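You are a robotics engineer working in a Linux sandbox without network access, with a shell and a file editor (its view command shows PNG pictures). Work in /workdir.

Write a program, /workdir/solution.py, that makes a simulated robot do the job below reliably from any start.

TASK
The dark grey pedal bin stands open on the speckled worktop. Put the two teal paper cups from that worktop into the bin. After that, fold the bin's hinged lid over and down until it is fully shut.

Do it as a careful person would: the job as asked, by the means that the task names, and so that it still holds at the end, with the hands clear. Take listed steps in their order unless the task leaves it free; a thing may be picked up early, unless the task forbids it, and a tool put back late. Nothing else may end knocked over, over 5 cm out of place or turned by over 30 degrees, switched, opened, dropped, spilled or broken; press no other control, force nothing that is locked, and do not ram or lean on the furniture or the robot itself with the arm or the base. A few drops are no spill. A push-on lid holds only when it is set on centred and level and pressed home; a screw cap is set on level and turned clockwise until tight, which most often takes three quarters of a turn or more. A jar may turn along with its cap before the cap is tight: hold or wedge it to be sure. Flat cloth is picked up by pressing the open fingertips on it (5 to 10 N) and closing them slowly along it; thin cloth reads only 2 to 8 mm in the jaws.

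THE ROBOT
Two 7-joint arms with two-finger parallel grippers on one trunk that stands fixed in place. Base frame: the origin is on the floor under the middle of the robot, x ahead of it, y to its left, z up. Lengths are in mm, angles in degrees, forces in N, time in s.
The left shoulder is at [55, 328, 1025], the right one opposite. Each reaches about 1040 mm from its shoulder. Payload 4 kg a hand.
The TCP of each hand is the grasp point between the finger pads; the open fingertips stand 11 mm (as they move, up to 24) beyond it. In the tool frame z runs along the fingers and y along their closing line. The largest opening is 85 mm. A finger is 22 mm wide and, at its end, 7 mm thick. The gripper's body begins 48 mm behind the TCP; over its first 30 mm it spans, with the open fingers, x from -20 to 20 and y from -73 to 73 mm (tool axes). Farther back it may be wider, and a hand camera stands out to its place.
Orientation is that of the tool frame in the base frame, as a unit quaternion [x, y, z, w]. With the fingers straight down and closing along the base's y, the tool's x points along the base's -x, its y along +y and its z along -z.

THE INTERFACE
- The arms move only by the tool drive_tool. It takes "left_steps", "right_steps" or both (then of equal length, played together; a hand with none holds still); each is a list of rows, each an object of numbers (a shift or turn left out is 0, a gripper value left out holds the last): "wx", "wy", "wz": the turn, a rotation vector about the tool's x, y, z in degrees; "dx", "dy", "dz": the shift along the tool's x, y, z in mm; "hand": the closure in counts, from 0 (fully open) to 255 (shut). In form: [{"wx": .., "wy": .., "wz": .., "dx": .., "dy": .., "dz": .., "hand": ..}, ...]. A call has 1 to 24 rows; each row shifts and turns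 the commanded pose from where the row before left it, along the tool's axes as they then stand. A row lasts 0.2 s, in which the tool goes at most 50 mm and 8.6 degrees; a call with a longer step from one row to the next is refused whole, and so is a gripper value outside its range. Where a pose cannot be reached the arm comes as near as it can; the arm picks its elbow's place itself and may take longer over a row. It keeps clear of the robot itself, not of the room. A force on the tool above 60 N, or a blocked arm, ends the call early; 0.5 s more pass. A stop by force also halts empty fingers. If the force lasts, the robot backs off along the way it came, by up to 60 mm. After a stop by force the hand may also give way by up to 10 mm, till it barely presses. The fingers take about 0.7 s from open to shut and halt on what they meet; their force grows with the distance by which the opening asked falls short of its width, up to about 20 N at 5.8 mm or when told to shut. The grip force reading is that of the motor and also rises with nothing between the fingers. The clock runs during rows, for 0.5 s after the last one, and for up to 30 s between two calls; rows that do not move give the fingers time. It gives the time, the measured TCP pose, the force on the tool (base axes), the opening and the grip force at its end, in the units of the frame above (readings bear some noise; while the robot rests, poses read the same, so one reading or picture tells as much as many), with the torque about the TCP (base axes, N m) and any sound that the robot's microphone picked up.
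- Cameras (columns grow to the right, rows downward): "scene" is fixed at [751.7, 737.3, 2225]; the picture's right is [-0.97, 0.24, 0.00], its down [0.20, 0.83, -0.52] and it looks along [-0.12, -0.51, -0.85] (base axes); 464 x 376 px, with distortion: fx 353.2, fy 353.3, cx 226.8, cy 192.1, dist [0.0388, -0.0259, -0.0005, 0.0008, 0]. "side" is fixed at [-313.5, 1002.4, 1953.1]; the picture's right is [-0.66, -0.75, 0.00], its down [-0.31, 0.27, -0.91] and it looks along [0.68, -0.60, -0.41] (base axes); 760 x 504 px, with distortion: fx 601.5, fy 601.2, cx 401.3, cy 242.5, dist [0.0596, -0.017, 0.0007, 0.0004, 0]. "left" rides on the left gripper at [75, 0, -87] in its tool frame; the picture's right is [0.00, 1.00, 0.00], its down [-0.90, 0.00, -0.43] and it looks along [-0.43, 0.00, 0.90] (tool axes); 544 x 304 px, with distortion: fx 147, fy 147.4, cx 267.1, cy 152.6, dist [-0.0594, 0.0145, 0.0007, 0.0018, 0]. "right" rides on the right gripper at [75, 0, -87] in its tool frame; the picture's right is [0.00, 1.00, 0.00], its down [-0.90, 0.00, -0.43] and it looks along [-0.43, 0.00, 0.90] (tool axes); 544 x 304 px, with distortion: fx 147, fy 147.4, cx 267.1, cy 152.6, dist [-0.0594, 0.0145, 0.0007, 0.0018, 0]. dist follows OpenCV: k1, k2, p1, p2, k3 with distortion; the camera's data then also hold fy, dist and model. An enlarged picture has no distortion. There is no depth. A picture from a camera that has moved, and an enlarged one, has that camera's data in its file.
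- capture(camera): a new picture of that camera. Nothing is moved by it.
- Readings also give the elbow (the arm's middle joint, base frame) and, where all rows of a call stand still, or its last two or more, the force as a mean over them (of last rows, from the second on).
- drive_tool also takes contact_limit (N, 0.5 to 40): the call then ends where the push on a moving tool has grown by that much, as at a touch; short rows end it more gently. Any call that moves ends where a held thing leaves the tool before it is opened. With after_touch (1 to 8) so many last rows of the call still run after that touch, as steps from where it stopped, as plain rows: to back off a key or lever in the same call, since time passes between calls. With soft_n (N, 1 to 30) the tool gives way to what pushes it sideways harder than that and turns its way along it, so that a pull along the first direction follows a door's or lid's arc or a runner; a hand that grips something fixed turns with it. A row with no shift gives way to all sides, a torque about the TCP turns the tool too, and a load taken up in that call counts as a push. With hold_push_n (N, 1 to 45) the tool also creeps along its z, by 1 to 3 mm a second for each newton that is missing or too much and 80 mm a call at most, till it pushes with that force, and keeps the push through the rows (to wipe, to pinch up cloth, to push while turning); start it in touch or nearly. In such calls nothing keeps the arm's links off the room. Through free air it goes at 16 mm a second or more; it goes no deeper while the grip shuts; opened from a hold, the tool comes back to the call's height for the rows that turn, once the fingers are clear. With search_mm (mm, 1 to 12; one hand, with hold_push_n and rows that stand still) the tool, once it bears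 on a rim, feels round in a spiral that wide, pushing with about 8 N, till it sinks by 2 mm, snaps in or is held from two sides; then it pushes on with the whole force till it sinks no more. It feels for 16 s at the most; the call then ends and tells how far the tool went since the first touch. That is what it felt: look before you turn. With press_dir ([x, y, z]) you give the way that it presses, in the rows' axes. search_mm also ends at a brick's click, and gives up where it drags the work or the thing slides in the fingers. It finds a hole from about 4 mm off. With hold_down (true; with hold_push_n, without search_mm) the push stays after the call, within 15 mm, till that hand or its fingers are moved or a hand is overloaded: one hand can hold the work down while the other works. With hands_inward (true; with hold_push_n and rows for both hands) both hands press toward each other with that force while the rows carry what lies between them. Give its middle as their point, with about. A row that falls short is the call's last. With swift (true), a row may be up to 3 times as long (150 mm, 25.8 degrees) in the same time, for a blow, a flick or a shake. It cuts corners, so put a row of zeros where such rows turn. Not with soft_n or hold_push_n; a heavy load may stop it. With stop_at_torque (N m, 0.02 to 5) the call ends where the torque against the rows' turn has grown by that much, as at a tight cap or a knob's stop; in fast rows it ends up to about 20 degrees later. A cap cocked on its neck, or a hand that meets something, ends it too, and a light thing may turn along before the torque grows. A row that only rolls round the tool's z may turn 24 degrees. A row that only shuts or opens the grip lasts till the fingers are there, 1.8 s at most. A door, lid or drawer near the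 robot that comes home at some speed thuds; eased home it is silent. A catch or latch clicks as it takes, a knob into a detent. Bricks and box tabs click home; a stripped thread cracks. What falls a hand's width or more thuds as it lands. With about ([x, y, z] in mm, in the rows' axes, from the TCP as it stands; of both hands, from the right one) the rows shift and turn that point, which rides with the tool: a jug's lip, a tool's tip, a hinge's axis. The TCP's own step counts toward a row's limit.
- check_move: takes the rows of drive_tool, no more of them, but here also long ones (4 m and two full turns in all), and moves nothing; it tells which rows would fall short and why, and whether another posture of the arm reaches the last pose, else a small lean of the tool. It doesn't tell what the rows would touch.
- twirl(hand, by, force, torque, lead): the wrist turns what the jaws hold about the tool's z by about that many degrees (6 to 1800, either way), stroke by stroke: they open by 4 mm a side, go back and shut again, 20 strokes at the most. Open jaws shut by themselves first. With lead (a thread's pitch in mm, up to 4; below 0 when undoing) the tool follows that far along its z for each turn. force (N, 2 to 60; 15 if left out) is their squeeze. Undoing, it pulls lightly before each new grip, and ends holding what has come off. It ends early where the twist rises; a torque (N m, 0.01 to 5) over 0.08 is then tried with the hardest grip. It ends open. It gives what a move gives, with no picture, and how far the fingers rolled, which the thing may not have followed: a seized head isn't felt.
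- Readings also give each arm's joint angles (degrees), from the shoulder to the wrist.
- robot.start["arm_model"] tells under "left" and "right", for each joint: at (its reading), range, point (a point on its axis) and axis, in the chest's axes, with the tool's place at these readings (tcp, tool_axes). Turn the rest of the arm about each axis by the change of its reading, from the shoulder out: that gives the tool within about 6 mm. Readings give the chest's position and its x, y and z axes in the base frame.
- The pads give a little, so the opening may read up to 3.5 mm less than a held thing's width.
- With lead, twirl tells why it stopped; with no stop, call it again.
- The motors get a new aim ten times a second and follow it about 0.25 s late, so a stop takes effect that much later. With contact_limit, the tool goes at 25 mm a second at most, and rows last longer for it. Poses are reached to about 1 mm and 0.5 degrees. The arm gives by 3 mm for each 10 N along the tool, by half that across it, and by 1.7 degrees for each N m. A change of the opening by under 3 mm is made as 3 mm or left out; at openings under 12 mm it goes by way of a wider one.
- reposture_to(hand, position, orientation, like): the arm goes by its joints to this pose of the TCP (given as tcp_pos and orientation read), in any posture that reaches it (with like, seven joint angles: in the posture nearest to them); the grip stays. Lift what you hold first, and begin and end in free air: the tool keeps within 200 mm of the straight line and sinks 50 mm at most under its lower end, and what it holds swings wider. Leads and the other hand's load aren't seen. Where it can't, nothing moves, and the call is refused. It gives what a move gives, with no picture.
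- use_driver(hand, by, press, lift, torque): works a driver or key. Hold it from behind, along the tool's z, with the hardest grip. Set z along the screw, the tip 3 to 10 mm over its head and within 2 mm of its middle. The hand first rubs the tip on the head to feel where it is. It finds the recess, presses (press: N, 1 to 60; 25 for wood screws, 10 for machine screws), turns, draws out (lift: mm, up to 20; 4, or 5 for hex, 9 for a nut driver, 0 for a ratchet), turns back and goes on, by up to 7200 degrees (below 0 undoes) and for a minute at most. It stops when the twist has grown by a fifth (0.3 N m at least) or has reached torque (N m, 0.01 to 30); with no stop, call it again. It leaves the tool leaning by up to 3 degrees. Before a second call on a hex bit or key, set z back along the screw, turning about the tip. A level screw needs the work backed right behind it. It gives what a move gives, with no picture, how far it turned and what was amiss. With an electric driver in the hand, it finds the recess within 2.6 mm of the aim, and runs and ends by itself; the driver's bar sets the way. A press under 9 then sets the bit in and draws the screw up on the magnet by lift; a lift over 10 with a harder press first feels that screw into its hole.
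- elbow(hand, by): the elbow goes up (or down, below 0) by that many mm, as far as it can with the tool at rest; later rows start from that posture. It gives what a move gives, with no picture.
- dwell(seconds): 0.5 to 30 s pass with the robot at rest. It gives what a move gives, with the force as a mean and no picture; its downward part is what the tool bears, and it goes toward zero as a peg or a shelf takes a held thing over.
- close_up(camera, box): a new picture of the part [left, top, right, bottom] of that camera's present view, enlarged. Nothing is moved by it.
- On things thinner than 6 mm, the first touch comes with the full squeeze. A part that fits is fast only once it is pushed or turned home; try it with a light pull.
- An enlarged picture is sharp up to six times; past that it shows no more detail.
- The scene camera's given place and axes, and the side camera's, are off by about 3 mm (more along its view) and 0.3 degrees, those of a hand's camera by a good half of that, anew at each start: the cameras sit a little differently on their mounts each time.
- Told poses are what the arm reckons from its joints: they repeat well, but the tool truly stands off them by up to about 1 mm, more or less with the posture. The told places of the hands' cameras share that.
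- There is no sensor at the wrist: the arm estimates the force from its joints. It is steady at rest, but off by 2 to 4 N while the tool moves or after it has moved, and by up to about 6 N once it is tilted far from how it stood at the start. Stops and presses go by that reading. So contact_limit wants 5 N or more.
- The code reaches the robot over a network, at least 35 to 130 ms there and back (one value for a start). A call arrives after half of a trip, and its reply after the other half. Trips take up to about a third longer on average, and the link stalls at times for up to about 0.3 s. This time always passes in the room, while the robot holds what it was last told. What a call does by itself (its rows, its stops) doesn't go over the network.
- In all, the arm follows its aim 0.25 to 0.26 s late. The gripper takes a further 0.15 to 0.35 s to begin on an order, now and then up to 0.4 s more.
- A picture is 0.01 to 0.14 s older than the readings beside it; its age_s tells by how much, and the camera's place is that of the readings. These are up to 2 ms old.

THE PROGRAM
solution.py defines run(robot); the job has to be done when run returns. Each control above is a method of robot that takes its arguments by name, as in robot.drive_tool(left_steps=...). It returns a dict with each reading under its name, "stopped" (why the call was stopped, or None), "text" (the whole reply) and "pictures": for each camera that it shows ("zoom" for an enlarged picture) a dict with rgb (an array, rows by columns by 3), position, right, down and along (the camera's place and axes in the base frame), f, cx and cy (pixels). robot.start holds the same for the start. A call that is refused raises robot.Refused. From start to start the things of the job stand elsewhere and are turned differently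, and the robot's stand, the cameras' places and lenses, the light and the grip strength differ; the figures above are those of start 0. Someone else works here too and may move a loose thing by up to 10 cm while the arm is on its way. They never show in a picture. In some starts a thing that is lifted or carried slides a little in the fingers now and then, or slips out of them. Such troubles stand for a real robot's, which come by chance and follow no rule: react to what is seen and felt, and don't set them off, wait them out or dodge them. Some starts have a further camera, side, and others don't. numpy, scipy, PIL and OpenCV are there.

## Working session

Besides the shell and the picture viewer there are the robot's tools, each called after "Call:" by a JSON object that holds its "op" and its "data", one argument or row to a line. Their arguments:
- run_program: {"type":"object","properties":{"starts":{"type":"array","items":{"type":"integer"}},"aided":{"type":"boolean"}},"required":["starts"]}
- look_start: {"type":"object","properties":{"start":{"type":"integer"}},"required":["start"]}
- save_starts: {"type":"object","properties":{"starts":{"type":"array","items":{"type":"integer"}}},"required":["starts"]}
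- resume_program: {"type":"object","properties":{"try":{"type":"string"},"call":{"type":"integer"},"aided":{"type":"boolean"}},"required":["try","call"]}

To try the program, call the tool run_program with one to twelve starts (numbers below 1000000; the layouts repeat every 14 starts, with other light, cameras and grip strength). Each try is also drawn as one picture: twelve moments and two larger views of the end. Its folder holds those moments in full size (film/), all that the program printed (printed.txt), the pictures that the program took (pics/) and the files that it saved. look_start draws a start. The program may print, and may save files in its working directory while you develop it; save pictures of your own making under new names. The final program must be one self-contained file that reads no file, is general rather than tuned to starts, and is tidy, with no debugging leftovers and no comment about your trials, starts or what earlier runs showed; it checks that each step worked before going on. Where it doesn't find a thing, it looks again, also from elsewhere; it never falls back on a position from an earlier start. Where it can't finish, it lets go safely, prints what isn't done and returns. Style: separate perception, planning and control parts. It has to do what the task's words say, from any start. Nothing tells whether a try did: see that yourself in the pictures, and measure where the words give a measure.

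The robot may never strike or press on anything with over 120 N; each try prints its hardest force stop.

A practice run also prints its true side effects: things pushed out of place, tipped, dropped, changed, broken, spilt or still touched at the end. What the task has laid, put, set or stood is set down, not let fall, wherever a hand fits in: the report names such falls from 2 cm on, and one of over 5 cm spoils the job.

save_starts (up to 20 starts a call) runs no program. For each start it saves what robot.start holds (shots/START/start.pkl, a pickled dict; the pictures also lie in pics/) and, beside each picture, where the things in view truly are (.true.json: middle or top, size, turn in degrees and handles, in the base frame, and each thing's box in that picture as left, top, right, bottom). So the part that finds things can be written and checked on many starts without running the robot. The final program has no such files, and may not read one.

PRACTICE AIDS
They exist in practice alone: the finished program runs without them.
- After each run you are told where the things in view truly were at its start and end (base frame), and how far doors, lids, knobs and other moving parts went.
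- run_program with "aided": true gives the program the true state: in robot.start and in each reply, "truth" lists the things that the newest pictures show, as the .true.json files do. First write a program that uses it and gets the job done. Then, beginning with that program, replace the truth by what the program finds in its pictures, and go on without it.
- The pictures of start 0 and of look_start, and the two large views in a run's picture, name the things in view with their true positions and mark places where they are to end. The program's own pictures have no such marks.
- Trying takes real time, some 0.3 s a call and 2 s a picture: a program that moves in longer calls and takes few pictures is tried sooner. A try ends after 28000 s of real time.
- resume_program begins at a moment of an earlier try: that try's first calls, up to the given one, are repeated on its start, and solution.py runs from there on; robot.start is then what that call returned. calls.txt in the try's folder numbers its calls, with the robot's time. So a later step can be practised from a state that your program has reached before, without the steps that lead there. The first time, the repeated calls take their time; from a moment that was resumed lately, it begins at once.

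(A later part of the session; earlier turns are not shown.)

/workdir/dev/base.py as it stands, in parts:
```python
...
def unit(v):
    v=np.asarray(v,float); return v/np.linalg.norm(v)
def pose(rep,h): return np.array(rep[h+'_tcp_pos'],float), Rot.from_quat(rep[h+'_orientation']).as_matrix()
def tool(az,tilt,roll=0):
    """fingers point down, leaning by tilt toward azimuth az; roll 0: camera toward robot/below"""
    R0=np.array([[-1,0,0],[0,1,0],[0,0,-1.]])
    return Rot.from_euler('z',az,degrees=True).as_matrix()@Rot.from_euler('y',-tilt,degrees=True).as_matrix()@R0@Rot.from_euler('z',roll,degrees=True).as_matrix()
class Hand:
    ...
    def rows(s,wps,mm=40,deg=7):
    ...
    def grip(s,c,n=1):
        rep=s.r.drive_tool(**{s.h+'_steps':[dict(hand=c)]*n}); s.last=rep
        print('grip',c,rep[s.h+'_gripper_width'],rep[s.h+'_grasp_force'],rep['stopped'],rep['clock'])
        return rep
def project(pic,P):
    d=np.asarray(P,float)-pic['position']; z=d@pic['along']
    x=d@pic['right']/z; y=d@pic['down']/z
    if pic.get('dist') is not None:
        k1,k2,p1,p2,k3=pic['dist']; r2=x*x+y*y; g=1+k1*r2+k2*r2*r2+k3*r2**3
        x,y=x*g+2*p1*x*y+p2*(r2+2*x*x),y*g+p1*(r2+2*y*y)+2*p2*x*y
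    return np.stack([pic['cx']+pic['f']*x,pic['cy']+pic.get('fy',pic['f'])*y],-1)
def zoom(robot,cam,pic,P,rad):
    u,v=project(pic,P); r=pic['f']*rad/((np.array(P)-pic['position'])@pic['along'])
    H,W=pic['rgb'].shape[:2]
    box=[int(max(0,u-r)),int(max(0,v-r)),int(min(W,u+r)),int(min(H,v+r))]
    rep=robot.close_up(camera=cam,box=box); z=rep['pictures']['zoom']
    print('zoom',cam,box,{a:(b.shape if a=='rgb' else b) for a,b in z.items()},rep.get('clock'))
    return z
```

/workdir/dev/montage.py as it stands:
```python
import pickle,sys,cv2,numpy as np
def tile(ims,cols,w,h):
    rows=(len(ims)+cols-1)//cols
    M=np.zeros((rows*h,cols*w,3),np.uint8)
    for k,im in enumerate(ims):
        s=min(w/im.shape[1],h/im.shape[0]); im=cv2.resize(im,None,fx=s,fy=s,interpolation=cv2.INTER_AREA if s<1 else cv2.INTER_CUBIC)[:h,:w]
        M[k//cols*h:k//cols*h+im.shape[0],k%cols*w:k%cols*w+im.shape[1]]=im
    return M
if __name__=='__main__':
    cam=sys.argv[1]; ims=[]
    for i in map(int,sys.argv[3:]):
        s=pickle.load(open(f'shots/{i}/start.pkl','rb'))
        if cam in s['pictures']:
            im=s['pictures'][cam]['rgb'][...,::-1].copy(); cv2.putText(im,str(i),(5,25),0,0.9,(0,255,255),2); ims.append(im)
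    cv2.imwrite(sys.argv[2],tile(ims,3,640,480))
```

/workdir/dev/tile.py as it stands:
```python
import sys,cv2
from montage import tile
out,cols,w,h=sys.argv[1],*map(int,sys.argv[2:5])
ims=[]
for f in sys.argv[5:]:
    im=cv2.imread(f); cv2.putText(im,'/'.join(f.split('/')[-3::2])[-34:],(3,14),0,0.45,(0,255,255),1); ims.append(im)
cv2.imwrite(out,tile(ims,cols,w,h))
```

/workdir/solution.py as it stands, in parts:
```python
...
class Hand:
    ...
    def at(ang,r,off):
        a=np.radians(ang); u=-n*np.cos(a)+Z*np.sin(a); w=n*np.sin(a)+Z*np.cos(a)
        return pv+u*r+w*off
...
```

Call:
{"op": "run_program", "data": {
  "starts": [2],
  "aided": true
}}

```text
start 2: the program ran to its end; ended at 41 s after 46 calls; force stops 0; side effects: none; picture: runs/003_start2/film.png
truly, at the start (base frame, mm): spare paper cup middle [599.0, 459.0, 949.0], turned 108.0 degrees; pedal bin middle [630.0, -126.0, 1082.0], turned 0.0 degrees; spare paper cup middle [945.0, 206.0, 949.0], turned -52.0 degrees; pedal bin lid middle [631.0, 22.0, 1384.0], turned to 94.0 degrees (shut 0.0, open 94.0); pedal middle [629.0, -276.0, 949.0], turned to -0.0 degrees (shut 0.0, open 6.0)
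truly, at the end (base frame, mm): spare paper cup middle [599.0, 459.0, 949.0], turned 108.0 degrees; pedal bin middle [630.0, -126.0, 1082.0], turned -1.0 degrees; spare paper cup middle [945.0, 206.0, 949.0], turned -52.0 degrees; pedal bin lid middle [630.0, -127.0, 1273.0], turned to -0.0 degrees (shut 0.0, open 94.0); pedal middle [629.0, -276.0, 949.0], turned to -0.0 degrees (shut 0.0, open 6.0)
truly, parts that move: pedal bin lid turns from 0 (shut) to 94 (open) degrees: 94 at the start, -0 to 94 on the way, -0 at the end; pedal turns from 0 (shut) to 6 (open) degrees: -0 at the start, -0 to -0 on the way, -0 at the end
 1479.] -> [ 630.8  -40.6 1479.5] err 0.8 0.5 F [-1.0, -2.8, 0.6] q [-128.4, -27.4, -103.0, 40.6, -80.3, 71.9, -143.0] w 0.0 t 23.7 None
   LID 70 -0.0 [630.0, -126.0, 1082.0] 0 []
go [ 630.  -78. 1469.] -> [ 630.4  -78.1 1467.6] err 0.9 0.5 F [-0.6, -2.5, 1.1] q [-124.8, -29.8, -101.6, 39.7, -79.0, 69.1, -145.6] w 0.0 t 26.0 None
   LID 60 -0.0 [630.0, -126.0, 1082.0] 0 []
go [ 630. -113. 1452.] -> [ 630.1 -113.  1451.8] err 0.3 0.3 F [-1.5, -1.9, 1.4] q [-131.3, -34.0, -103.1, 26.1, -79.2, 75.0, -156.1] w 0.0 t 28.4 None
   LID 50 -0.0 [630.0, -126.0, 1082.0] 0 []
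go [ 630. -145. 1430.] -> [ 630.  -145.8 1429.5] err 0.7 0.2 F [-0.1, -2.1, -0.3] q [-141.2, -38.7, -105.4, 5.9, -81.0, 80.3, -170.0] w 0.0 t 30.7 None
   LID 40 -0.0 [630.0, -126.0, 1082.0] 0 []
go [ 630. -173. 1402.] -> [ 629.7 -147.4 1427.3] err 35.7 4.7 F [-0.4, -2.2, 0.6] q [-142.9, -39.2, -107.5, 3.0, -79.7, 80.8, -172.2] w 0.0 t 32.0 None
   LID 30 -0.0 [630.0, -126.0, 1082.0] 0 []
go [ 629. -195. 1370.] -> [ 629.4 -149.3 1424.4] err 70.9 9.3 F [-0.1, -1.7, 1.6] q [-143.1, -39.5, -108.3, 2.3, -79.0, 81.1, -172.6] w 0.0 t 33.1 None
   LID 20 -0.0 [630.0, -126.0, 1082.0] 0 []
go [ 629. -211. 1335.] -> [ 629.3 -150.9 1421.3] err 105.5 14.1 F [1.0, -2.8, 0.2] q [-142.9, -39.6, -108.6, 2.3, -78.4, 81.1, -172.8] w 0.0 t 34.3 None
   LID 10 -0.0 [630.0, -126.0, 1082.0] 0 []
go [ 629. -221. 1297.] -> [ 628.9 -152.9 1417.3] err 138.2 18.7 F [0.0, -3.4, 1.4] q [-142.1, -39.8, -108.3, 3.1, -78.1, 81.2, -172.3] w 0.0 t 35.4 None
   LID 0 -0.0 [630.0, -126.0, 1082.0] 0 []
go [ 629. -221. 1409.] -> [ 629.  -152.8 1417.3] err 68.7 8.7 F [0.0, -3.4, 1.5] q [-142.1, -39.8, -108.3, 3.1, -78.1, 81.2, -172.3] w 0.0 t 40.0 None
{'name': 'pedal bin lid', 'centre': [630.0, -127.0, 1273.0], 'handles': [[629.0, -263.0, 1261.0]], 'moves': 'turns', 'axis': [-1.0, 0.01, 0.0], 'pivot': [631.0, -1.0, 1259.0], 'now': -0.0, 'shut_open': [0.0, 94.0]}
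zoom scene [141, 197, 295, 351] {'position': array([ 898.3, -527.7, 2207.4]), 'right': array([0.8559, 0.5171, 0.    ]), 'down': array([ 0.4059, -0.6719, -0.6195]), 'along': array([-0.3203,  0.5302, -0.785 ]), 'f': 1002.8, 'cx': 253.7, 'cy': -12.3, 'age_s': 0.037, 'rgb': (380, 464, 3)} None
zoom side [289, 243, 502, 457] {'position': array([ 929.9, -892.5, 1619.9]), 'right': array([0.9355, 0.3532, 0.    ]), 'down': array([ 0.069 , -0.1828, -0.9807]), 'along': array([-0.3464,  0.9175, -0.1954]), 'f': 1117.9, 'cx': 393.6, 'cy': -1.3, 'age_s': 0.032, 'rgb': (505, 760, 3)} None
```

```bash
cd /workdir/runs/003_start2; cut -c1-220 printed.txt | head -34; cd /workdir;  P=runs/003_start2; python3 dev/tile.py dev/m.png 3 600 400 $P/pics/*left.png $P/pics/*zoom.png $P/film/0[234]*
```

```text
right hand would fall short: row 1 (row 1: joint 6 at its end (1 is at the shoulder); short by 23.0 mm and 7.0 degrees; no clear posture reaches the last pose from here; it does with the tool turned by [9.0, -11.0, -5.0]
grip 255 0.0 21.3 None 1.8
go [ 632.  104. 1472.] -> [ 630.5  103.9 1472.2] err 1.4 0.3 F [-0.8, -3.0, 0.5] q [-107.6, -17.5, -87.8, 65.0, -69.2, 56.6, -133.8] w 0.0 t 7.0 None
go [ 632.   84. 1474.] -> [ 631.7   82.6 1473. ] err 1.7 0.4 F [0.2, -2.6, 0.6] q [-138.5, -21.3, -106.4, 49.4, -82.6, 79.5, -129.7] w 0.0 t 9.1 None
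go [ 632.   75. 1469.] -> [ 631.8   75.8 1468.6] err 1.3 0.2 F [-0.3, -0.9, 0.9] q [-135.6, -21.2, -105.3, 50.9, -81.5, 77.6, -129.6] w 0.0 t 10.2 None
   LID 100 94.0 [630.0, -126.0, 1082.0] 0 []
go [ 632.   64. 1473.] -> [ 631.7   63.4 1473.3] err 0.6 0.4 F [-1.7, -3.4, 0.1] q [-136.0, -22.0, -105.6, 48.7, -82.0, 77.9, -131.3] w 0.0 t 12.3 None
   LID 97 94.0 [630.0, -126.0, 1082.0] 0 []
go [ 631.   52. 1476.] -> [ 631.    52.2 1475.9] err 0.4 0.2 F [-0.5, -1.5, 1.6] q [-134.3, -22.3, -104.8, 47.9, -81.1, 76.8, -133.1] w 0.0 t 13.6 None
   LID 94 91.4 [630.0, -126.0, 1082.0] 0 []
go [ 631.   41. 1478.] -> [ 631.8   41.4 1478.6] err 0.8 0.2 F [-0.1, -1.1, 1.7] q [-133.9, -23.0, -104.7, 46.5, -81.1, 76.4, -134.7] w 0.0 t 14.8 None
   LID 91 88.4 [630.0, -126.0, 1082.0] 0 []
go [ 631.   29. 1480.] -> [ 631.2   28.7 1480.1] err 0.6 0.3 F [0.3, -0.7, 0.6] q [-133.6, -23.6, -104.8, 45.2, -81.3, 76.2, -135.8] w 0.0 t 16.1 None
   LID 88 84.8 [630.0, -126.0, 1082.0] 0 []
go [ 631.   18. 1481.] -> [ 630.6   17.7 1481.6] err 0.6 0.2 F [-0.4, -1.0, 0.0] q [-132.1, -24.1, -104.1, 44.5, -80.6, 75.2, -137.4] w 0.0 t 17.3 None
   LID 85 81.8 [630.0, -126.0, 1082.0] 0 []
go [ 631.    6. 1482.] -> [ 631.6    6.1 1482.3] err 0.6 0.2 F [-0.5, -2.2, 1.3] q [-131.7, -24.9, -104.0, 43.2, -80.7, 74.7, -138.9] w 0.0 t 18.6 None
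   LID 82 78.7 [630.0, -126.0, 1082.0] 0 []
go [ 631.   -6. 1482.] -> [ 630.2   -6.1 1481.8] err 1.0 0.3 F [-0.4, -2.8, 0.0] q [-131.1, -25.5, -103.8, 42.0, -80.5, 74.4, -139.7] w 0.0 t 19.9 None
   LID 79 75.0 [630.0, -126.0, 1082.0] 0 []
go [ 631.  -17. 1482.] -> [ 631.5  -17.2 1481.7] err 0.6 0.3 F [0.6, -1.9, 1.3] q [-131.0, -26.3, -103.8, 40.7, -80.6, 74.1, -141.5] w 0.0 t 21.1 None
   LID 76 68.1 [630.0, -126.0, 1082.0] 0 []
go [ 631.  -29. 1480.] -> [ 630.5  -28.4 1480.4] err 0.7 0.4 F [-0.6, -2.2, 1.0] q [-129.3, -26.7, -103.2, 40.8, -80.1, 73.0, -141.9] w 0.0 t 22.4 None
   LID 73 -0.0 [630.0, -126.0, 1082.0] 0 []
go [ 631.  -41. 1479.] -> [ 630.8  -40.6 1479.5] err 0.8 0.5 F [-1.0, -2.8, 0.6] q [-128.4, -27.4, -103.0, 40.6, -80.3, 71.9, -143.0] w 0.0 t 23.7 None
   LID 70 -0.0 [630.0, -126.0, 1082.0] 0 []
go [ 630.  -78. 1469.] -> [ 630.4  -78.1 1467.6] err 0.9 0.5 F [-0.6, -2.5, 1.1] q [-124.8, -29.8, -101.6, 39.7, -79.0, 69.1, -145.6] w 0.0 t 26.0 None
   LID 60 -0.0 [630.0, -126.0, 1082.0] 0 []
go [ 630. -113. 1452.] -> [ 630.1 -113.  1451.8] err 0.3 0.3 F [-1.5, -1.9, 1.4] q [-131.3, -34.0, -103.1, 26.1, -79.2, 75.0, -156.1] w 0.0 t 28.4 None
   LID 50 -0.0 [630.0, -126.0, 1082.0] 0 []
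go [ 630. -145. 1430.] -> [ 630.  -145.8 1429.5] err 0.7 0.2 F [-0.1, -2.1, -0.3] q [-141.2, -38.7, -105.4, 5.9, -81.0, 80.3, -170.0] w 0.0 t 30.7 None
   LID 40 -0.0 [630.0, -126.0, 1082.0] 0 []
go [ 630. -173. 1402.] -> [ 629.7 -147.4 1427.3] err 35.7 4.7 F [-0.4, -2.2, 0.6] q [-142.9, -39.2, -107.5, 3.0, -79.7, 80.8, -172.2] w 0.0 t 32.0 None
   LID 30 -0.0 [630.0, -126.0, 1082.0] 0 []
```

View /workdir/dev/m.png

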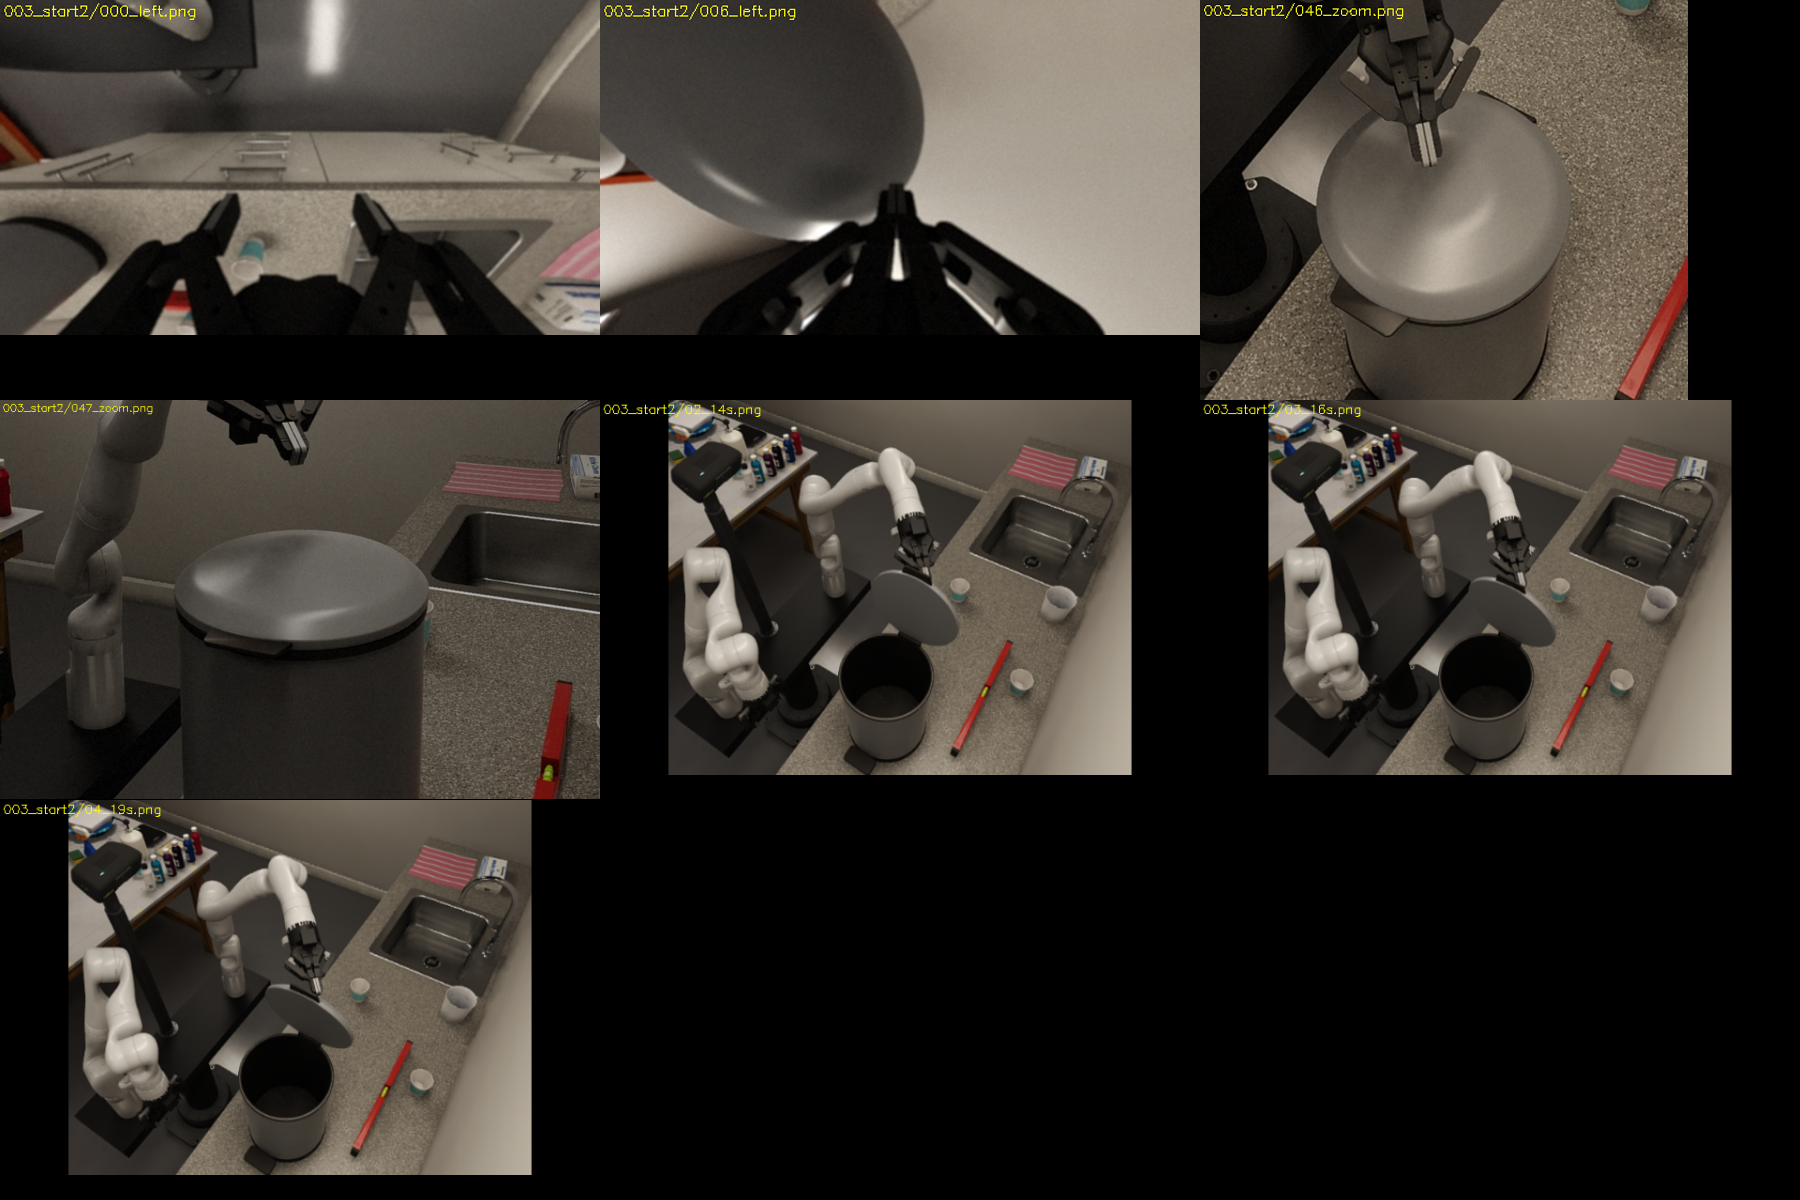

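```bash
cd /workdir; cat > dev/kin.py <<'E'
class Kin:
    def __init__(s,start,h):
        m=start['arm_model'][h]; A=np.array(start['chest axes']).T; c=np.array(start['chest position'])
        s.at=np.array(m['at']); s.rng=np.array(m['range']); s.pt=np.array(m['point'])@A.T+c
        s.ax=np.array(m['axis'])@A.T; s.ax/=np.linalg.norm(s.ax,axis=1)[:,None]
        s.tcp=A@np.array(m['tcp'])+c; s.R0=Rot.from_matrix(A@np.array(m['tool_axes']).T).as_matrix()
    def fk(s,q):
        R=np.eye(3); t=np.zeros(3); P=[];A=[]
        for i in range(7):
            P.append(R@s.pt[i]+t); A.append(R@s.ax[i])
            E=Rot.from_rotvec(s.ax[i]*np.radians(q[i]-s.at[i])).as_matrix()
            t=t+R@(s.pt[i]-E@s.pt[i]); R=R@E
        return R@s.tcp+t,R@s.R0,np.array(P),np.array(A)
    def jac(s,q):
        p,R,P,A=s.fk(q); return np.vstack([np.cross(A,p-P).T/300,A.T]),p,R
    def ik(s,q,p,R,it=60):
        q=np.array(q,float)
        for _ in range(it):
            J,p0,R0=s.jac(q); e=np.r_[(p-p0)/300,Rot.from_matrix(R@R0.T).as_rotvec()]
            if np.linalg.norm(e)<1e-5: break
            d=J.T@np.linalg.solve(J@J.T+1e-4*np.eye(6),e); d*=min(1,0.2/np.abs(d).max())
            q=np.clip(q+np.degrees(d),s.rng[:,0],s.rng[:,1])
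        return q
E
cat > dev/e3.py <<'E'
def run(robot):
    K=Kin(robot.start,'left'); G=Hand(robot,'left'); log=[]
    def rep_to(q):
        p,R,_,_=K.fk(q); t0=G.last['clock']; q0=np.array(G.last['left_joint angles'])
        try:
            r=robot.reposture_to(hand='left',position=[float(x) for x in p],orientation=[float(x) for x in Rot.from_matrix(R).as_quat()],like=[float(x) for x in q])
        except robot.Refused as e:
            print('REFUSED',q,e); return
        G.last=r; G.p,G.R=pose(r,'left')
        print('rep',np.round(q,1),'->',r['left_joint angles'],'perr',np.round(G.p-p,1),'dq',np.abs(q-q0).max().round(),'dt',round(r['clock']-t0,1),r['stopped'],r['text'].split('\n')[0][:200] if not r['text'].startswith('clock') else '')
    def go(*a,**k):
        q0=np.array(G.last['left_joint angles']); rows,_,_=G.rows(a,k.get('mm',40))
        p,R=G.p,G.R; q=q0.copy()
        for w in rows:
            p=p+R@[w['dx'],w['dy'],w['dz']]; R=R@Rot.from_rotvec([w['wx'],w['wy'],w['wz']],degrees=True).as_matrix(); q=K.ik(q,p,R)
        r=G.go(*a,**k); print('      pinv-real',np.round(q-r['left_joint angles'],1)); log.append((q0,rows,r['left_joint angles']))
    p=np.array([420,400,1250.])
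    rep_to(K.ik([-170,-10,-10,90,0,80,20],p,tool(0,20,180)))
    print(G.last['text'])
    for i in range(2):
        r=robot.drive_tool(left_steps=[dict(dx=0)]*10); G.last=r; print(r['left_joint angles'])
    go((p+[100,0,0],tool(0,20,180)))
    go((p+[100,0,-150],tool(0,10,180)))
    go((p+[100,0,100],tool(0,40,180)))
    go((p+[100,-100,100],tool(-20,40,180)))
    go((p+[100,-100,100],tool(-20,40,120)))
    go((p,tool(0,20,180)))
    go((p+[100,0,-150],tool(0,10,180)),mm=10)
    go((p,tool(0,20,180)),contact_limit=15)
    for by in (50,-50):
        r=robot.elbow(hand='left',by=by); G.last=r; print(r['left_joint angles'],r['left_elbow'],r['clock'])
    q=np.array(G.last['left_joint angles'])
    rep_to(q+[3,2,2,2,2,2,2]); rep_to(q+[10,5,-10,-10,10,10,10]); rep_to(q+[40,5,-30,-10,10,10,10])
    rep_to(K.ik([-110,-10,-80,90,0,80,20],p,tool(0,20,180)))
    rep_to(K.ik([-10,10,-170,90,0,80,20],p,tool(0,20,180)))
    go((p+[100,0,-150],tool(0,10,180)))
    go((p,tool(0,20,180)))
    rep_to(K.ik([-170,-10,-10,90,0,80,20],p,tool(0,20,180)))
    # outline pictures
    cam=robot.start['pictures']['side']
    P=np.array([520,420,1330.]); v=unit(P-cam['position'])
    z=unit(np.cross(v,[0,0,1.])); z=z if z[0]>0 else -z
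    print(v,z)
    for roll in (0,90,180):
        x=np.cross(z,v); x=x if x[2]>0 else -x
        R=np.c_[x,np.cross(z,x),z]@Rot.from_euler('z',roll,degrees=True).as_matrix()
        go((P+z*100,R))
        for c in ((0,255) if roll==90 else (0,)):
            G.grip(c)
            log.append(('pic',G.last['left_joint angles'],G.p,G.R,zoom(robot,'side',cam,P,130),zoom(robot,'side',cam,P-z*150,200),zoom(robot,'scene',robot.start['pictures']['scene'],P-z*100,220)))
        G.grip(0)
    pickle.dump(log,open('log.pkl','wb'))
E
cat dev/base.py dev/kin.py dev/e3.py > solution.py
```

```text
(no output)
```

Call:
{"op": "run_program", "data": {
  "starts": [8],
  "aided": true
}}

```text
start 8: the program ran to its end; ended at 82 s after 43 calls; force stops 0; side effects: none; picture: runs/004_start8/film.png
truly, at the start (base frame, mm): spare paper cup middle [838.0, 302.0, 949.0], turned -82.0 degrees; pedal bin middle [671.0, -275.0, 1082.0], turned -168.0 degrees; spare paper cup middle [665.0, 345.0, 949.0], turned 158.0 degrees; pedal bin lid middle [702.0, -420.0, 1384.0], turned to 94.0 degrees (shut 0.0, open 94.0); pedal middle [640.0, -128.0, 949.0], turned to -0.0 degrees (shut 0.0, open 6.0)
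truly, at the end (base frame, mm): spare paper cup middle [838.0, 302.0, 949.0], turned -82.0 degrees; pedal bin middle [671.0, -275.0, 1082.0], turned -168.0 degrees; spare paper cup middle [665.0, 345.0, 949.0], turned 158.0 degrees; pedal bin lid middle [702.0, -420.0, 1384.0], turned to 94.0 degrees (shut 0.0, open 94.0); pedal middle [640.0, -128.0, 949.0], turned to -0.0 degrees (shut 0.0, open 6.0)
truly, parts that move: pedal bin lid turns from 0 (shut) to 94 (open) degrees: 94 at the start, 94 to 94 on the way, 94 at the end; pedal turns from 0 (shut) to 6 (open) degrees: -0 at the start, -0 to -0 on the way, -0 at the end; top right studio unit drawer slides from 0 (shut) to 475 (open) mm: 0 at the start, 0 to 0 on the way, 0 at the end
544]), 'along': array([-0.165 , -0.94  , -0.2985]), 'f': 1264.7, 'cx': 41.4, 'cy': 124.1, 'age_s': 0.044, 'rgb': (505, 760, 3)} None
zoom scene [80, 253, 257, 376] {'position': array([ 126.9,  606.7, 2062.7]), 'right': array([-0.799 , -0.6013,  0.    ]), 'down': array([-0.3837,  0.5099, -0.7699]), 'along': array([ 0.463 , -0.6152, -0.6381]), 'f': 742.6, 'cx': 384.4, 'cy': -129.8, 'age_s': 0.044, 'rgb': (380, 464, 3)} None
grip 255 0.0 17.4 None 76.5
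zoom side [396, 224, 533, 361] {'position': array([ 802.6, 1326.7, 1724.8]), 'right': array([-0.9849,  0.1729,  0.    ]), 'down': array([ 0.0516,  0.294 , -0.9544]), 'along': array([-0.165 , -0.94  , -0.2985]), 'f': 1971.0, 'cx': 147.5, 'cy': 68.3, 'age_s': 0.014, 'rgb': (505, 760, 3)} None
zoom side [439, 190, 653, 404] {'position': array([ 802.6, 1326.7, 1724.8]), 'right': array([-0.9849,  0.1729,  0.    ]), 'down': array([ 0.0516,  0.294 , -0.9544]), 'along': array([-0.165 , -0.94  , -0.2985]), 'f': 1264.7, 'cx': 41.4, 'cy': 124.1, 'age_s': 0.024, 'rgb': (505, 760, 3)} None
zoom scene [80, 253, 257, 376] {'position': array([ 126.9,  606.7, 2062.7]), 'right': array([-0.799 , -0.6013,  0.    ]), 'down': array([-0.3837,  0.5099, -0.7699]), 'along': array([ 0.463 , -0.6152, -0.6381]), 'f': 742.6, 'cx': 384.4, 'cy': -129.8, 'age_s': 0.024, 'rgb': (380, 464, 3)} None
grip 0 84.7 0.0 None 78.6
go [ 615.  390. 1330.] -> [ 617.5  388.7 1332.8] err 3.8 100.1 F [-1.7, 0.4, -0.4] q [-155.7, -56.1, -55.8, 108.9, -143.1, 117.1, 175.5] w 84.7 t 79.8 None
      pinv-real [-19.3 -31.5  33.6   9.3 -31.9  -0.1  -0.5]
grip 0 84.7 0.0 None 80.5
zoom side [396, 224, 533, 361] {'position': array([ 802.6, 1326.7, 1724.8]), 'right': array([-0.9849,  0.1729,  0.    ]), 'down': array([ 0.0516,  0.294 , -0.9544]), 'along': array([-0.165 , -0.94  , -0.2985]), 'f': 1971.0, 'cx': 147.5, 'cy': 68.3, 'age_s': 0.02, 'rgb': (505, 760, 3)} None
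zoom side [439, 190, 653, 404] {'position': array([ 802.6, 1326.7, 1724.8]), 'right': array([-0.9849,  0.1729,  0.    ]), 'down': array([ 0.0516,  0.294 , -0.9544]), 'along': array([-0.165 , -0.94  , -0.2985]), 'f': 1264.7, 'cx': 41.4, 'cy': 124.1, 'age_s': 0.03, 'rgb': (505, 760, 3)} None
zoom scene [80, 253, 257, 376] {'position': array([ 126.9,  606.7, 2062.7]), 'right': array([-0.799 , -0.6013,  0.    ]), 'down': array([-0.3837,  0.5099, -0.7699]), 'along': array([ 0.463 , -0.6152, -0.6381]), 'f': 742.6, 'cx': 384.4, 'cy': -129.8, 'age_s': 0.029, 'rgb': (380, 464, 3)} None
grip 0 84.7 0.1 None 81.6
```

```bash
cd /workdir/runs/004_start8; grep -v '^zoom\|^right\|^chest\|^left_' printed.txt | cut -c1-200 
```

```text
rep [-136.2  -35.5  -49.1   75.7  -53.8  117.    62. ] -> [-132.0, -32.3, -52.2, 75.5, -49.9, 112.9, 58.4] perr [-0.   0.2  0.1] dq 219.0 dt 11.6 None 
clock: 11.6
[-132.0, -32.3, -52.2, 75.5, -49.9, 112.9, 58.4]
[-132.0, -32.3, -52.2, 75.5, -49.9, 112.9, 58.4]
go [ 520.  400. 1250.] -> [ 519.4  400.5 1250.3] err 0.8 0.3 F [-1.7, 0.2, -1.1] q [-144.8, -28.7, -81.1, 61.1, -47.8, 105.0, 41.6] w 85.1 t 18.0 None
      pinv-real [ -2.5  -6.7  12.    0.3 -11.3   7.3   5.6]
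go [ 520.  400. 1100.] -> [ 521.4  399.6 1099.5] err 1.5 0.4 F [0.7, 0.0, 1.1] q [-143.2, -38.1, -85.6, 80.4, -46.6, 93.6, 49.7] w 85.1 t 19.5 None
      pinv-real [-0.4 -0.6  0.7 -0.3 -0.6  1.   0.6]
go [ 520.  400. 1350.] -> [ 520.4  399.3 1349.2] err 1.1 0.4 F [-2.1, 0.0, -0.1] q [-126.5, -20.9, -65.1, 63.9, -52.4, 93.8, 39.8] w 85.1 t 22.3 None
      pinv-real [-0.7  0.6 -1.6 -0.7  0.9  0.  -0.3]
go [ 520.  300. 1350.] -> [ 519.1  301.  1350.7] err 1.5 0.4 F [-0.9, 1.9, -0.2] q [-120.4, -18.9, -70.0, 62.2, -55.0, 98.0, 47.3] w 85.1 t 24.2 None
      pinv-real [-0.   0.2 -0.6  0.2  0.2 -0.5 -0.1]
go [ 520.  300. 1350.] -> [ 519.9  300.7 1350.8] err 1.1 0.4 F [-0.9, 0.2, 0.9] q [-125.2, -22.9, -65.2, 62.5, -63.1, 103.3, -9.6] w 85.1 t 26.9 None
      pinv-real [-0.3 -0.8  0.9 -0.  -0.9  0.6  0.5]
go [ 420.  400. 1250.] -> [ 420.4  400.  1250.5] err 0.6 0.2 F [-1.0, 0.8, 0.7] q [-112.6, -18.8, -61.3, 75.5, -32.1, 98.1, 42.0] w 85.1 t 29.6 None
      pinv-real [-4.9 -3.1  1.3  0.  -4.2  2.8  3.7]
go [ 520.  400. 1100.] -> [ 520.3  400.  1100. ] err 0.3 0.4 F [-1.6, 0.9, 1.6] q [-143.9, -33.0, -94.2, 79.9, -39.7, 89.1, 44.5] w 85.1 t 34.0 None
      pinv-real [-0.1  0.2 -0.   0.2 -0.3 -0.1  0.2]
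go [ 420.  400. 1250.] -> [ 419.3  399.8 1250.1] err 0.7 0.4 F [0.3, 0.2, -1.6] q [-110.3, -18.2, -60.3, 76.1, -31.3, 97.1, 40.9] w 85.1 t 42.1 None
      pinv-real [ 0.5  1.3 -1.8 -0.6  1.8 -0.5 -1.6]
[-93.8, -10.3, -59.0, 76.0, -20.0, 91.7, 30.0] [56.9, 249.0, 1438.1] 43.5
[-126.7, -28.9, -54.6, 76.1, -45.5, 108.1, 54.6] [177.9, 158.9, 1391.1] 45.5
rep [-123.7  -26.9  -52.6   78.1  -43.5  110.1   56.6] -> [-120.1, -24.8, -53.9, 78.0, -40.8, 107.5, 53.4] perr [ 1.  -0.5 -0.2] dq 3.0 dt 1.1 None 
rep [-116.7  -23.9  -64.6   66.1  -35.5  118.1   64.6] -> [-110.2, -17.8, -71.2, 66.2, -28.1, 113.1, 56.2] perr [ 0.9 -0.5 -0.2] dq 12.0 dt 1.5 None 
rep [-86.7 -23.9 -84.6  66.1 -35.5 118.1  64.6] -> [-86.6, -22.9, -86.6, 66.1, -34.3, 117.3, 63.2] perr [-0.4 -0.5 -0.2] dq 24.0 dt 1.9 None 
rep [-89.6  -8.6 -58.3  75.5 -17.3  91.2  27.4] -> [-91.4, -8.9, -59.4, 75.4, -17.8, 91.6, 28.0] perr [0.3 0.2 0.1] dq 36.0 dt 2.5 None 
rep [ -62.8   43.4 -135.1   75.8   57.5  117.   -42.9] -> [-65.9, 41.5, -132.4, 75.6, 54.5, 114.0, -40.0] perr [ 0.2  0.2 -0.3] dq 76.0 dt 4.5 None 
go [ 520.  400. 1100.] -> [ 521.3  399.5 1100.7] err 1.6 0.2 F [-1.3, 0.1, 0.6] q [-54.0, 47.0, -102.0, 79.9, 54.1, 97.5, -35.6] w 85.1 t 58.6 None
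      pinv-real [ 2.9  6.8 -9.2  0.2  7.8  7.9 -5.4]
go [ 420.  400. 1250.] -> [ 418.9  400.5 1250. ] err 1.2 0.5 F [-0.6, -0.2, -0.7] q [-77.5, 34.0, -125.2, 76.1, 44.0, 103.7, -30.8] w 85.1 t 60.2 None
      pinv-real [ 3.   1.6 -1.  -0.5  2.4  2.2 -1.8]
rep [-136.2  -35.5  -49.1   75.7  -53.8  117.    62. ] -> [-132.4, -32.6, -51.8, 75.7, -50.4, 113.2, 58.6] perr [0.7 0.1 0.3] dq 98.0 dt 5.5 None 
[-0.27476617 -0.88156576 -0.38385592] [ 0.95470267 -0.29756146 -0.        ]
go [ 615.  390. 1330.] -> [ 615.6  389.7 1328.6] err 1.5 0.3 F [-3.3, 0.7, 0.6] q [-138.8, -19.7, -85.1, 108.9, -113.9, 77.7, 129.3] w 85.1 t 68.7 None
      pinv-real [-0.1  0.4 -0.5 -0.1  0.1 -0.4 -0.1]
grip 0 85.1 0.0 None 69.5
grip 0 85.1 0.1 None 70.5
go [ 615.  390. 1330.] -> [ 617.2  389.5 1331.2] err 2.2 10.8 F [-1.9, 1.0, 0.4] q [-156.1, -55.8, -56.5, 108.8, -143.2, 117.6, 175.4] w 85.1 t 73.8 None
      pinv-real [-4.7 -5.3  4.5  0.5 -8.5 -0.6 -0.4]
grip 0 85.1 0.0 None 74.6
grip 255 0.0 17.4 None 76.5
grip 0 84.7 0.0 None 78.6
go [ 615.  390. 1330.] -> [ 617.5  388.7 1332.8] err 3.8 100.1 F [-1.7, 0.4, -0.4] q [-155.7, -56.1, -55.8, 108.9, -143.1, 117.1, 175.5] w 84.7 t 79.8 None
      pinv-real [-19.3 -31.5  33.6   9.3 -31.9  -0.1  -0.5]
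grip 0 84.7 0.0 None 80.5
grip 0 84.7 0.1 None 81.6
```

```bash
cd /workdir; cat > dev/grid.py <<'E'
import sys; sys.path.insert(0,'dev')
from base import *
log=[l for l in pickle.load(open('runs/004_start8/log.pkl','rb')) if isinstance(l[0],str)]
out=[]
for k,ax in ((0,0),(1,1),(2,1)):
    _,q,p,R,z1,z2,z3=log[k]
    for z,zr in ((z1,(-230,40)),(z2,(-400,-50))):
        if k==2 and z is z2: continue
        # rectify onto the tool plane
        S=3 if z is z1 else 2.3
        a=np.arange(zr[0],zr[1],1/S); b=np.arange(130,-130,-1/3 if z is z1 else -1/2.3)
        A,B=np.meshgrid(a,b); P=p+A[...,None]*R[:,2]+B[...,None]*R[:,ax]
        uv=project(z,P).astype(np.float32); im=cv2.remap(z['rgb'][...,::-1].copy(),uv[...,0],uv[...,1],cv2.INTER_CUBIC)
        im=(255*(im/255.)**0.6).astype(np.uint8)
        for t in range(-400,60,20):
            x=int((t-zr[0])*S); 
            cv2.line(im,(x,0),(x,im.shape[0]),(0,200,0) if t%100 else (0,0,255),1); cv2.putText(im,str(t),(x+1,12),0,0.35,(0,255,255))
        for t in range(-120,121,20):
            y=int((130-t)*S); cv2.line(im,(0,y),(im.shape[1],y),(0,200,0) if t%100 else (0,0,255),1); cv2.putText(im,str(t),(1,y-2),0,0.4,(0,255,255))
        out.append(im)
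from montage import tile
cv2.imwrite('dev/m.png',tile([out[0],out[2],out[1],out[3]],2,810,780))
E
python3 dev/grid.py
```

```text
(no output)
```

View /workdir/dev/m.png

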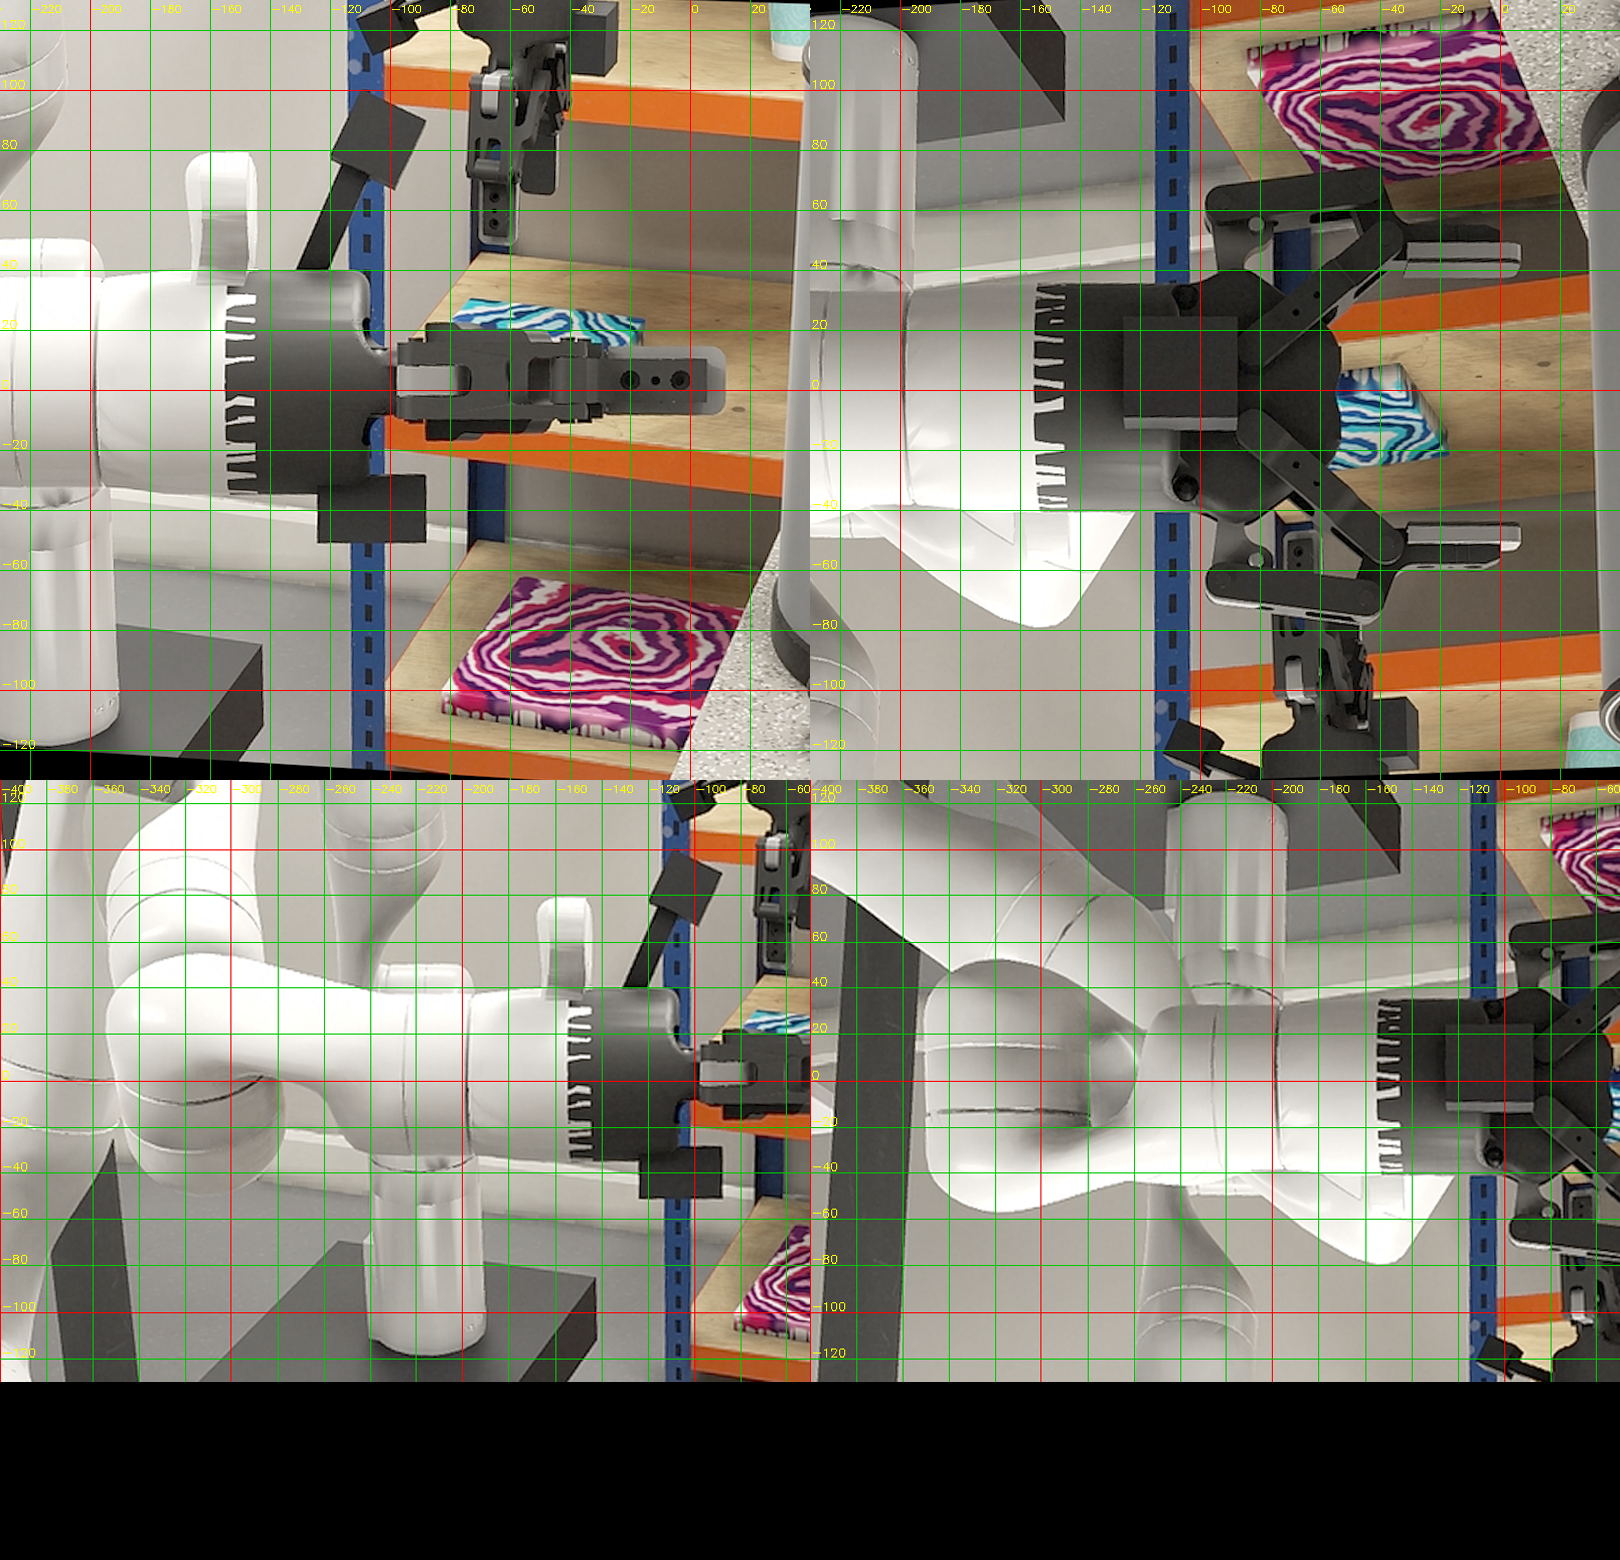

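```bash
cd /workdir; cat > dev/grid2.py <<'E'
import sys; sys.path.insert(0,'dev')
from base import *
from montage import tile
log=[l for l in pickle.load(open('runs/004_start8/log.pkl','rb')) if isinstance(l[0],str)]
_,q,p,R,z1,z2,z3=log[0]
im=cv2.resize(z3['rgb'][...,::-1],None,fx=2.5,fy=2.5,interpolation=cv2.INTER_CUBIC)
im=(255*(im/255.)**0.6).astype(np.uint8)
for x,zz in ((97,-105),(76,-156)):
    for y in range(-60,61,20):
        u=(project(z3,p+R@[x,y,zz])+.5)*2.5-.5; cv2.circle(im,tuple(int(a) for a in u),2,(0,0,255) if y else (0,255,0),-1)
cv2.imwrite('dev/m.png',im[200:800,200:1100])
E
python3 dev/grid2.py
```

```text
(no output)
```

View /workdir/dev/m.png

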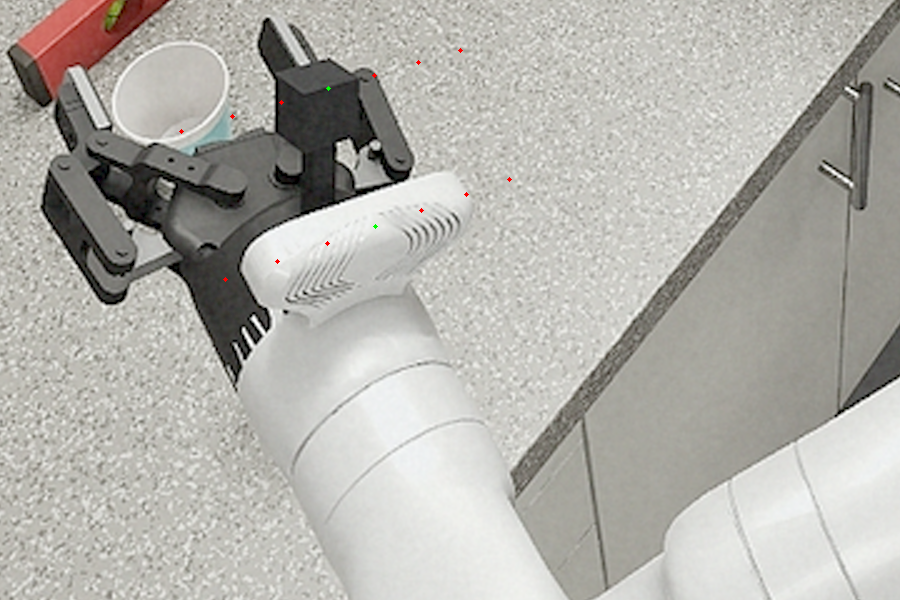

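```bash
cd /workdir; cat > dev/io_.py <<'E'
import json,cv2,numpy as np,pickle
def loadpic(f):
    d=json.load(open(f.replace('.png','.json')))
    for k in ('position','right','down','along','dist'):
        if k in d: d[k]=np.array(d[k],float)
    d['rgb']=cv2.imread(f)[...,::-1].copy(); return d
E
cat > dev/grid3.py <<'E'
import sys; sys.path.insert(0,'dev')
from base import *
from io_ import *
from montage import tile
def rect(z,o,ex,ey,xr,yr,S,step=20,gam=0.55):
    a=np.arange(xr[0],xr[1],1/S); b=np.arange(yr[1],yr[0],-1/S)
    A,B=np.meshgrid(a,b); P=np.array(o)+A[...,None]*np.array(ex)+B[...,None]*np.array(ey)
    uv=project(z,P).astype(np.float32); im=cv2.remap(z['rgb'][...,::-1].copy(),uv[...,0],uv[...,1],cv2.INTER_CUBIC)
    im=(255*(im/255.)**gam).astype(np.uint8)
    for t in range(-400,400,step):
        x=int((t-xr[0])*S); cv2.line(im,(x,0),(x,im.shape[0]),(0,160,0) if t%100 else (0,0,255),1); cv2.putText(im,str(t),(x+1,12),0,0.35,(0,255,255))
        y=int((yr[1]-t)*S); cv2.line(im,(0,y),(im.shape[1],y),(0,160,0) if t%100 else (0,0,255),1); cv2.putText(im,str(t),(1,y-2),0,0.4,(0,255,255))
    return im
if __name__=='__main__':
    P='runs/002_start12/pics/'
    a=np.radians(94); n=np.array([1,-.02,0]); u=-n*np.cos(a)+np.array([0,0,np.sin(a)]); w=n*np.sin(a)+np.array([0,0,np.cos(a)])
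    o=[rect(loadpic(P+'003_zoom.png'),np.array([729,-319,1259.])-2*w,[-.02,-1,0],u,(-150,150),(-10,290),2.5)]
    o.append(rect(loadpic(P+'002_zoom.png'),[604,-316,1255.],[1,0,0],[0,1,0],(-150,150),(-150,150),2.5))
    o.append(rect(loadpic('runs/003_start2/pics/046_zoom.png'),[630,-126,1261.],[1,0,0],[0,1,0],(-150,150),(-170,130),2.5))
    z=loadpic(P+'005_zoom.png')
    o.append(rect(z,[563,59,910.],z['right'],[0,0,1],(-50,50),(-15,100),6.5,10,1))
    cv2.imwrite('dev/m.png',tile(o,2,750,750))
E
python3 dev/grid3.py
```

```text
(no output)
```

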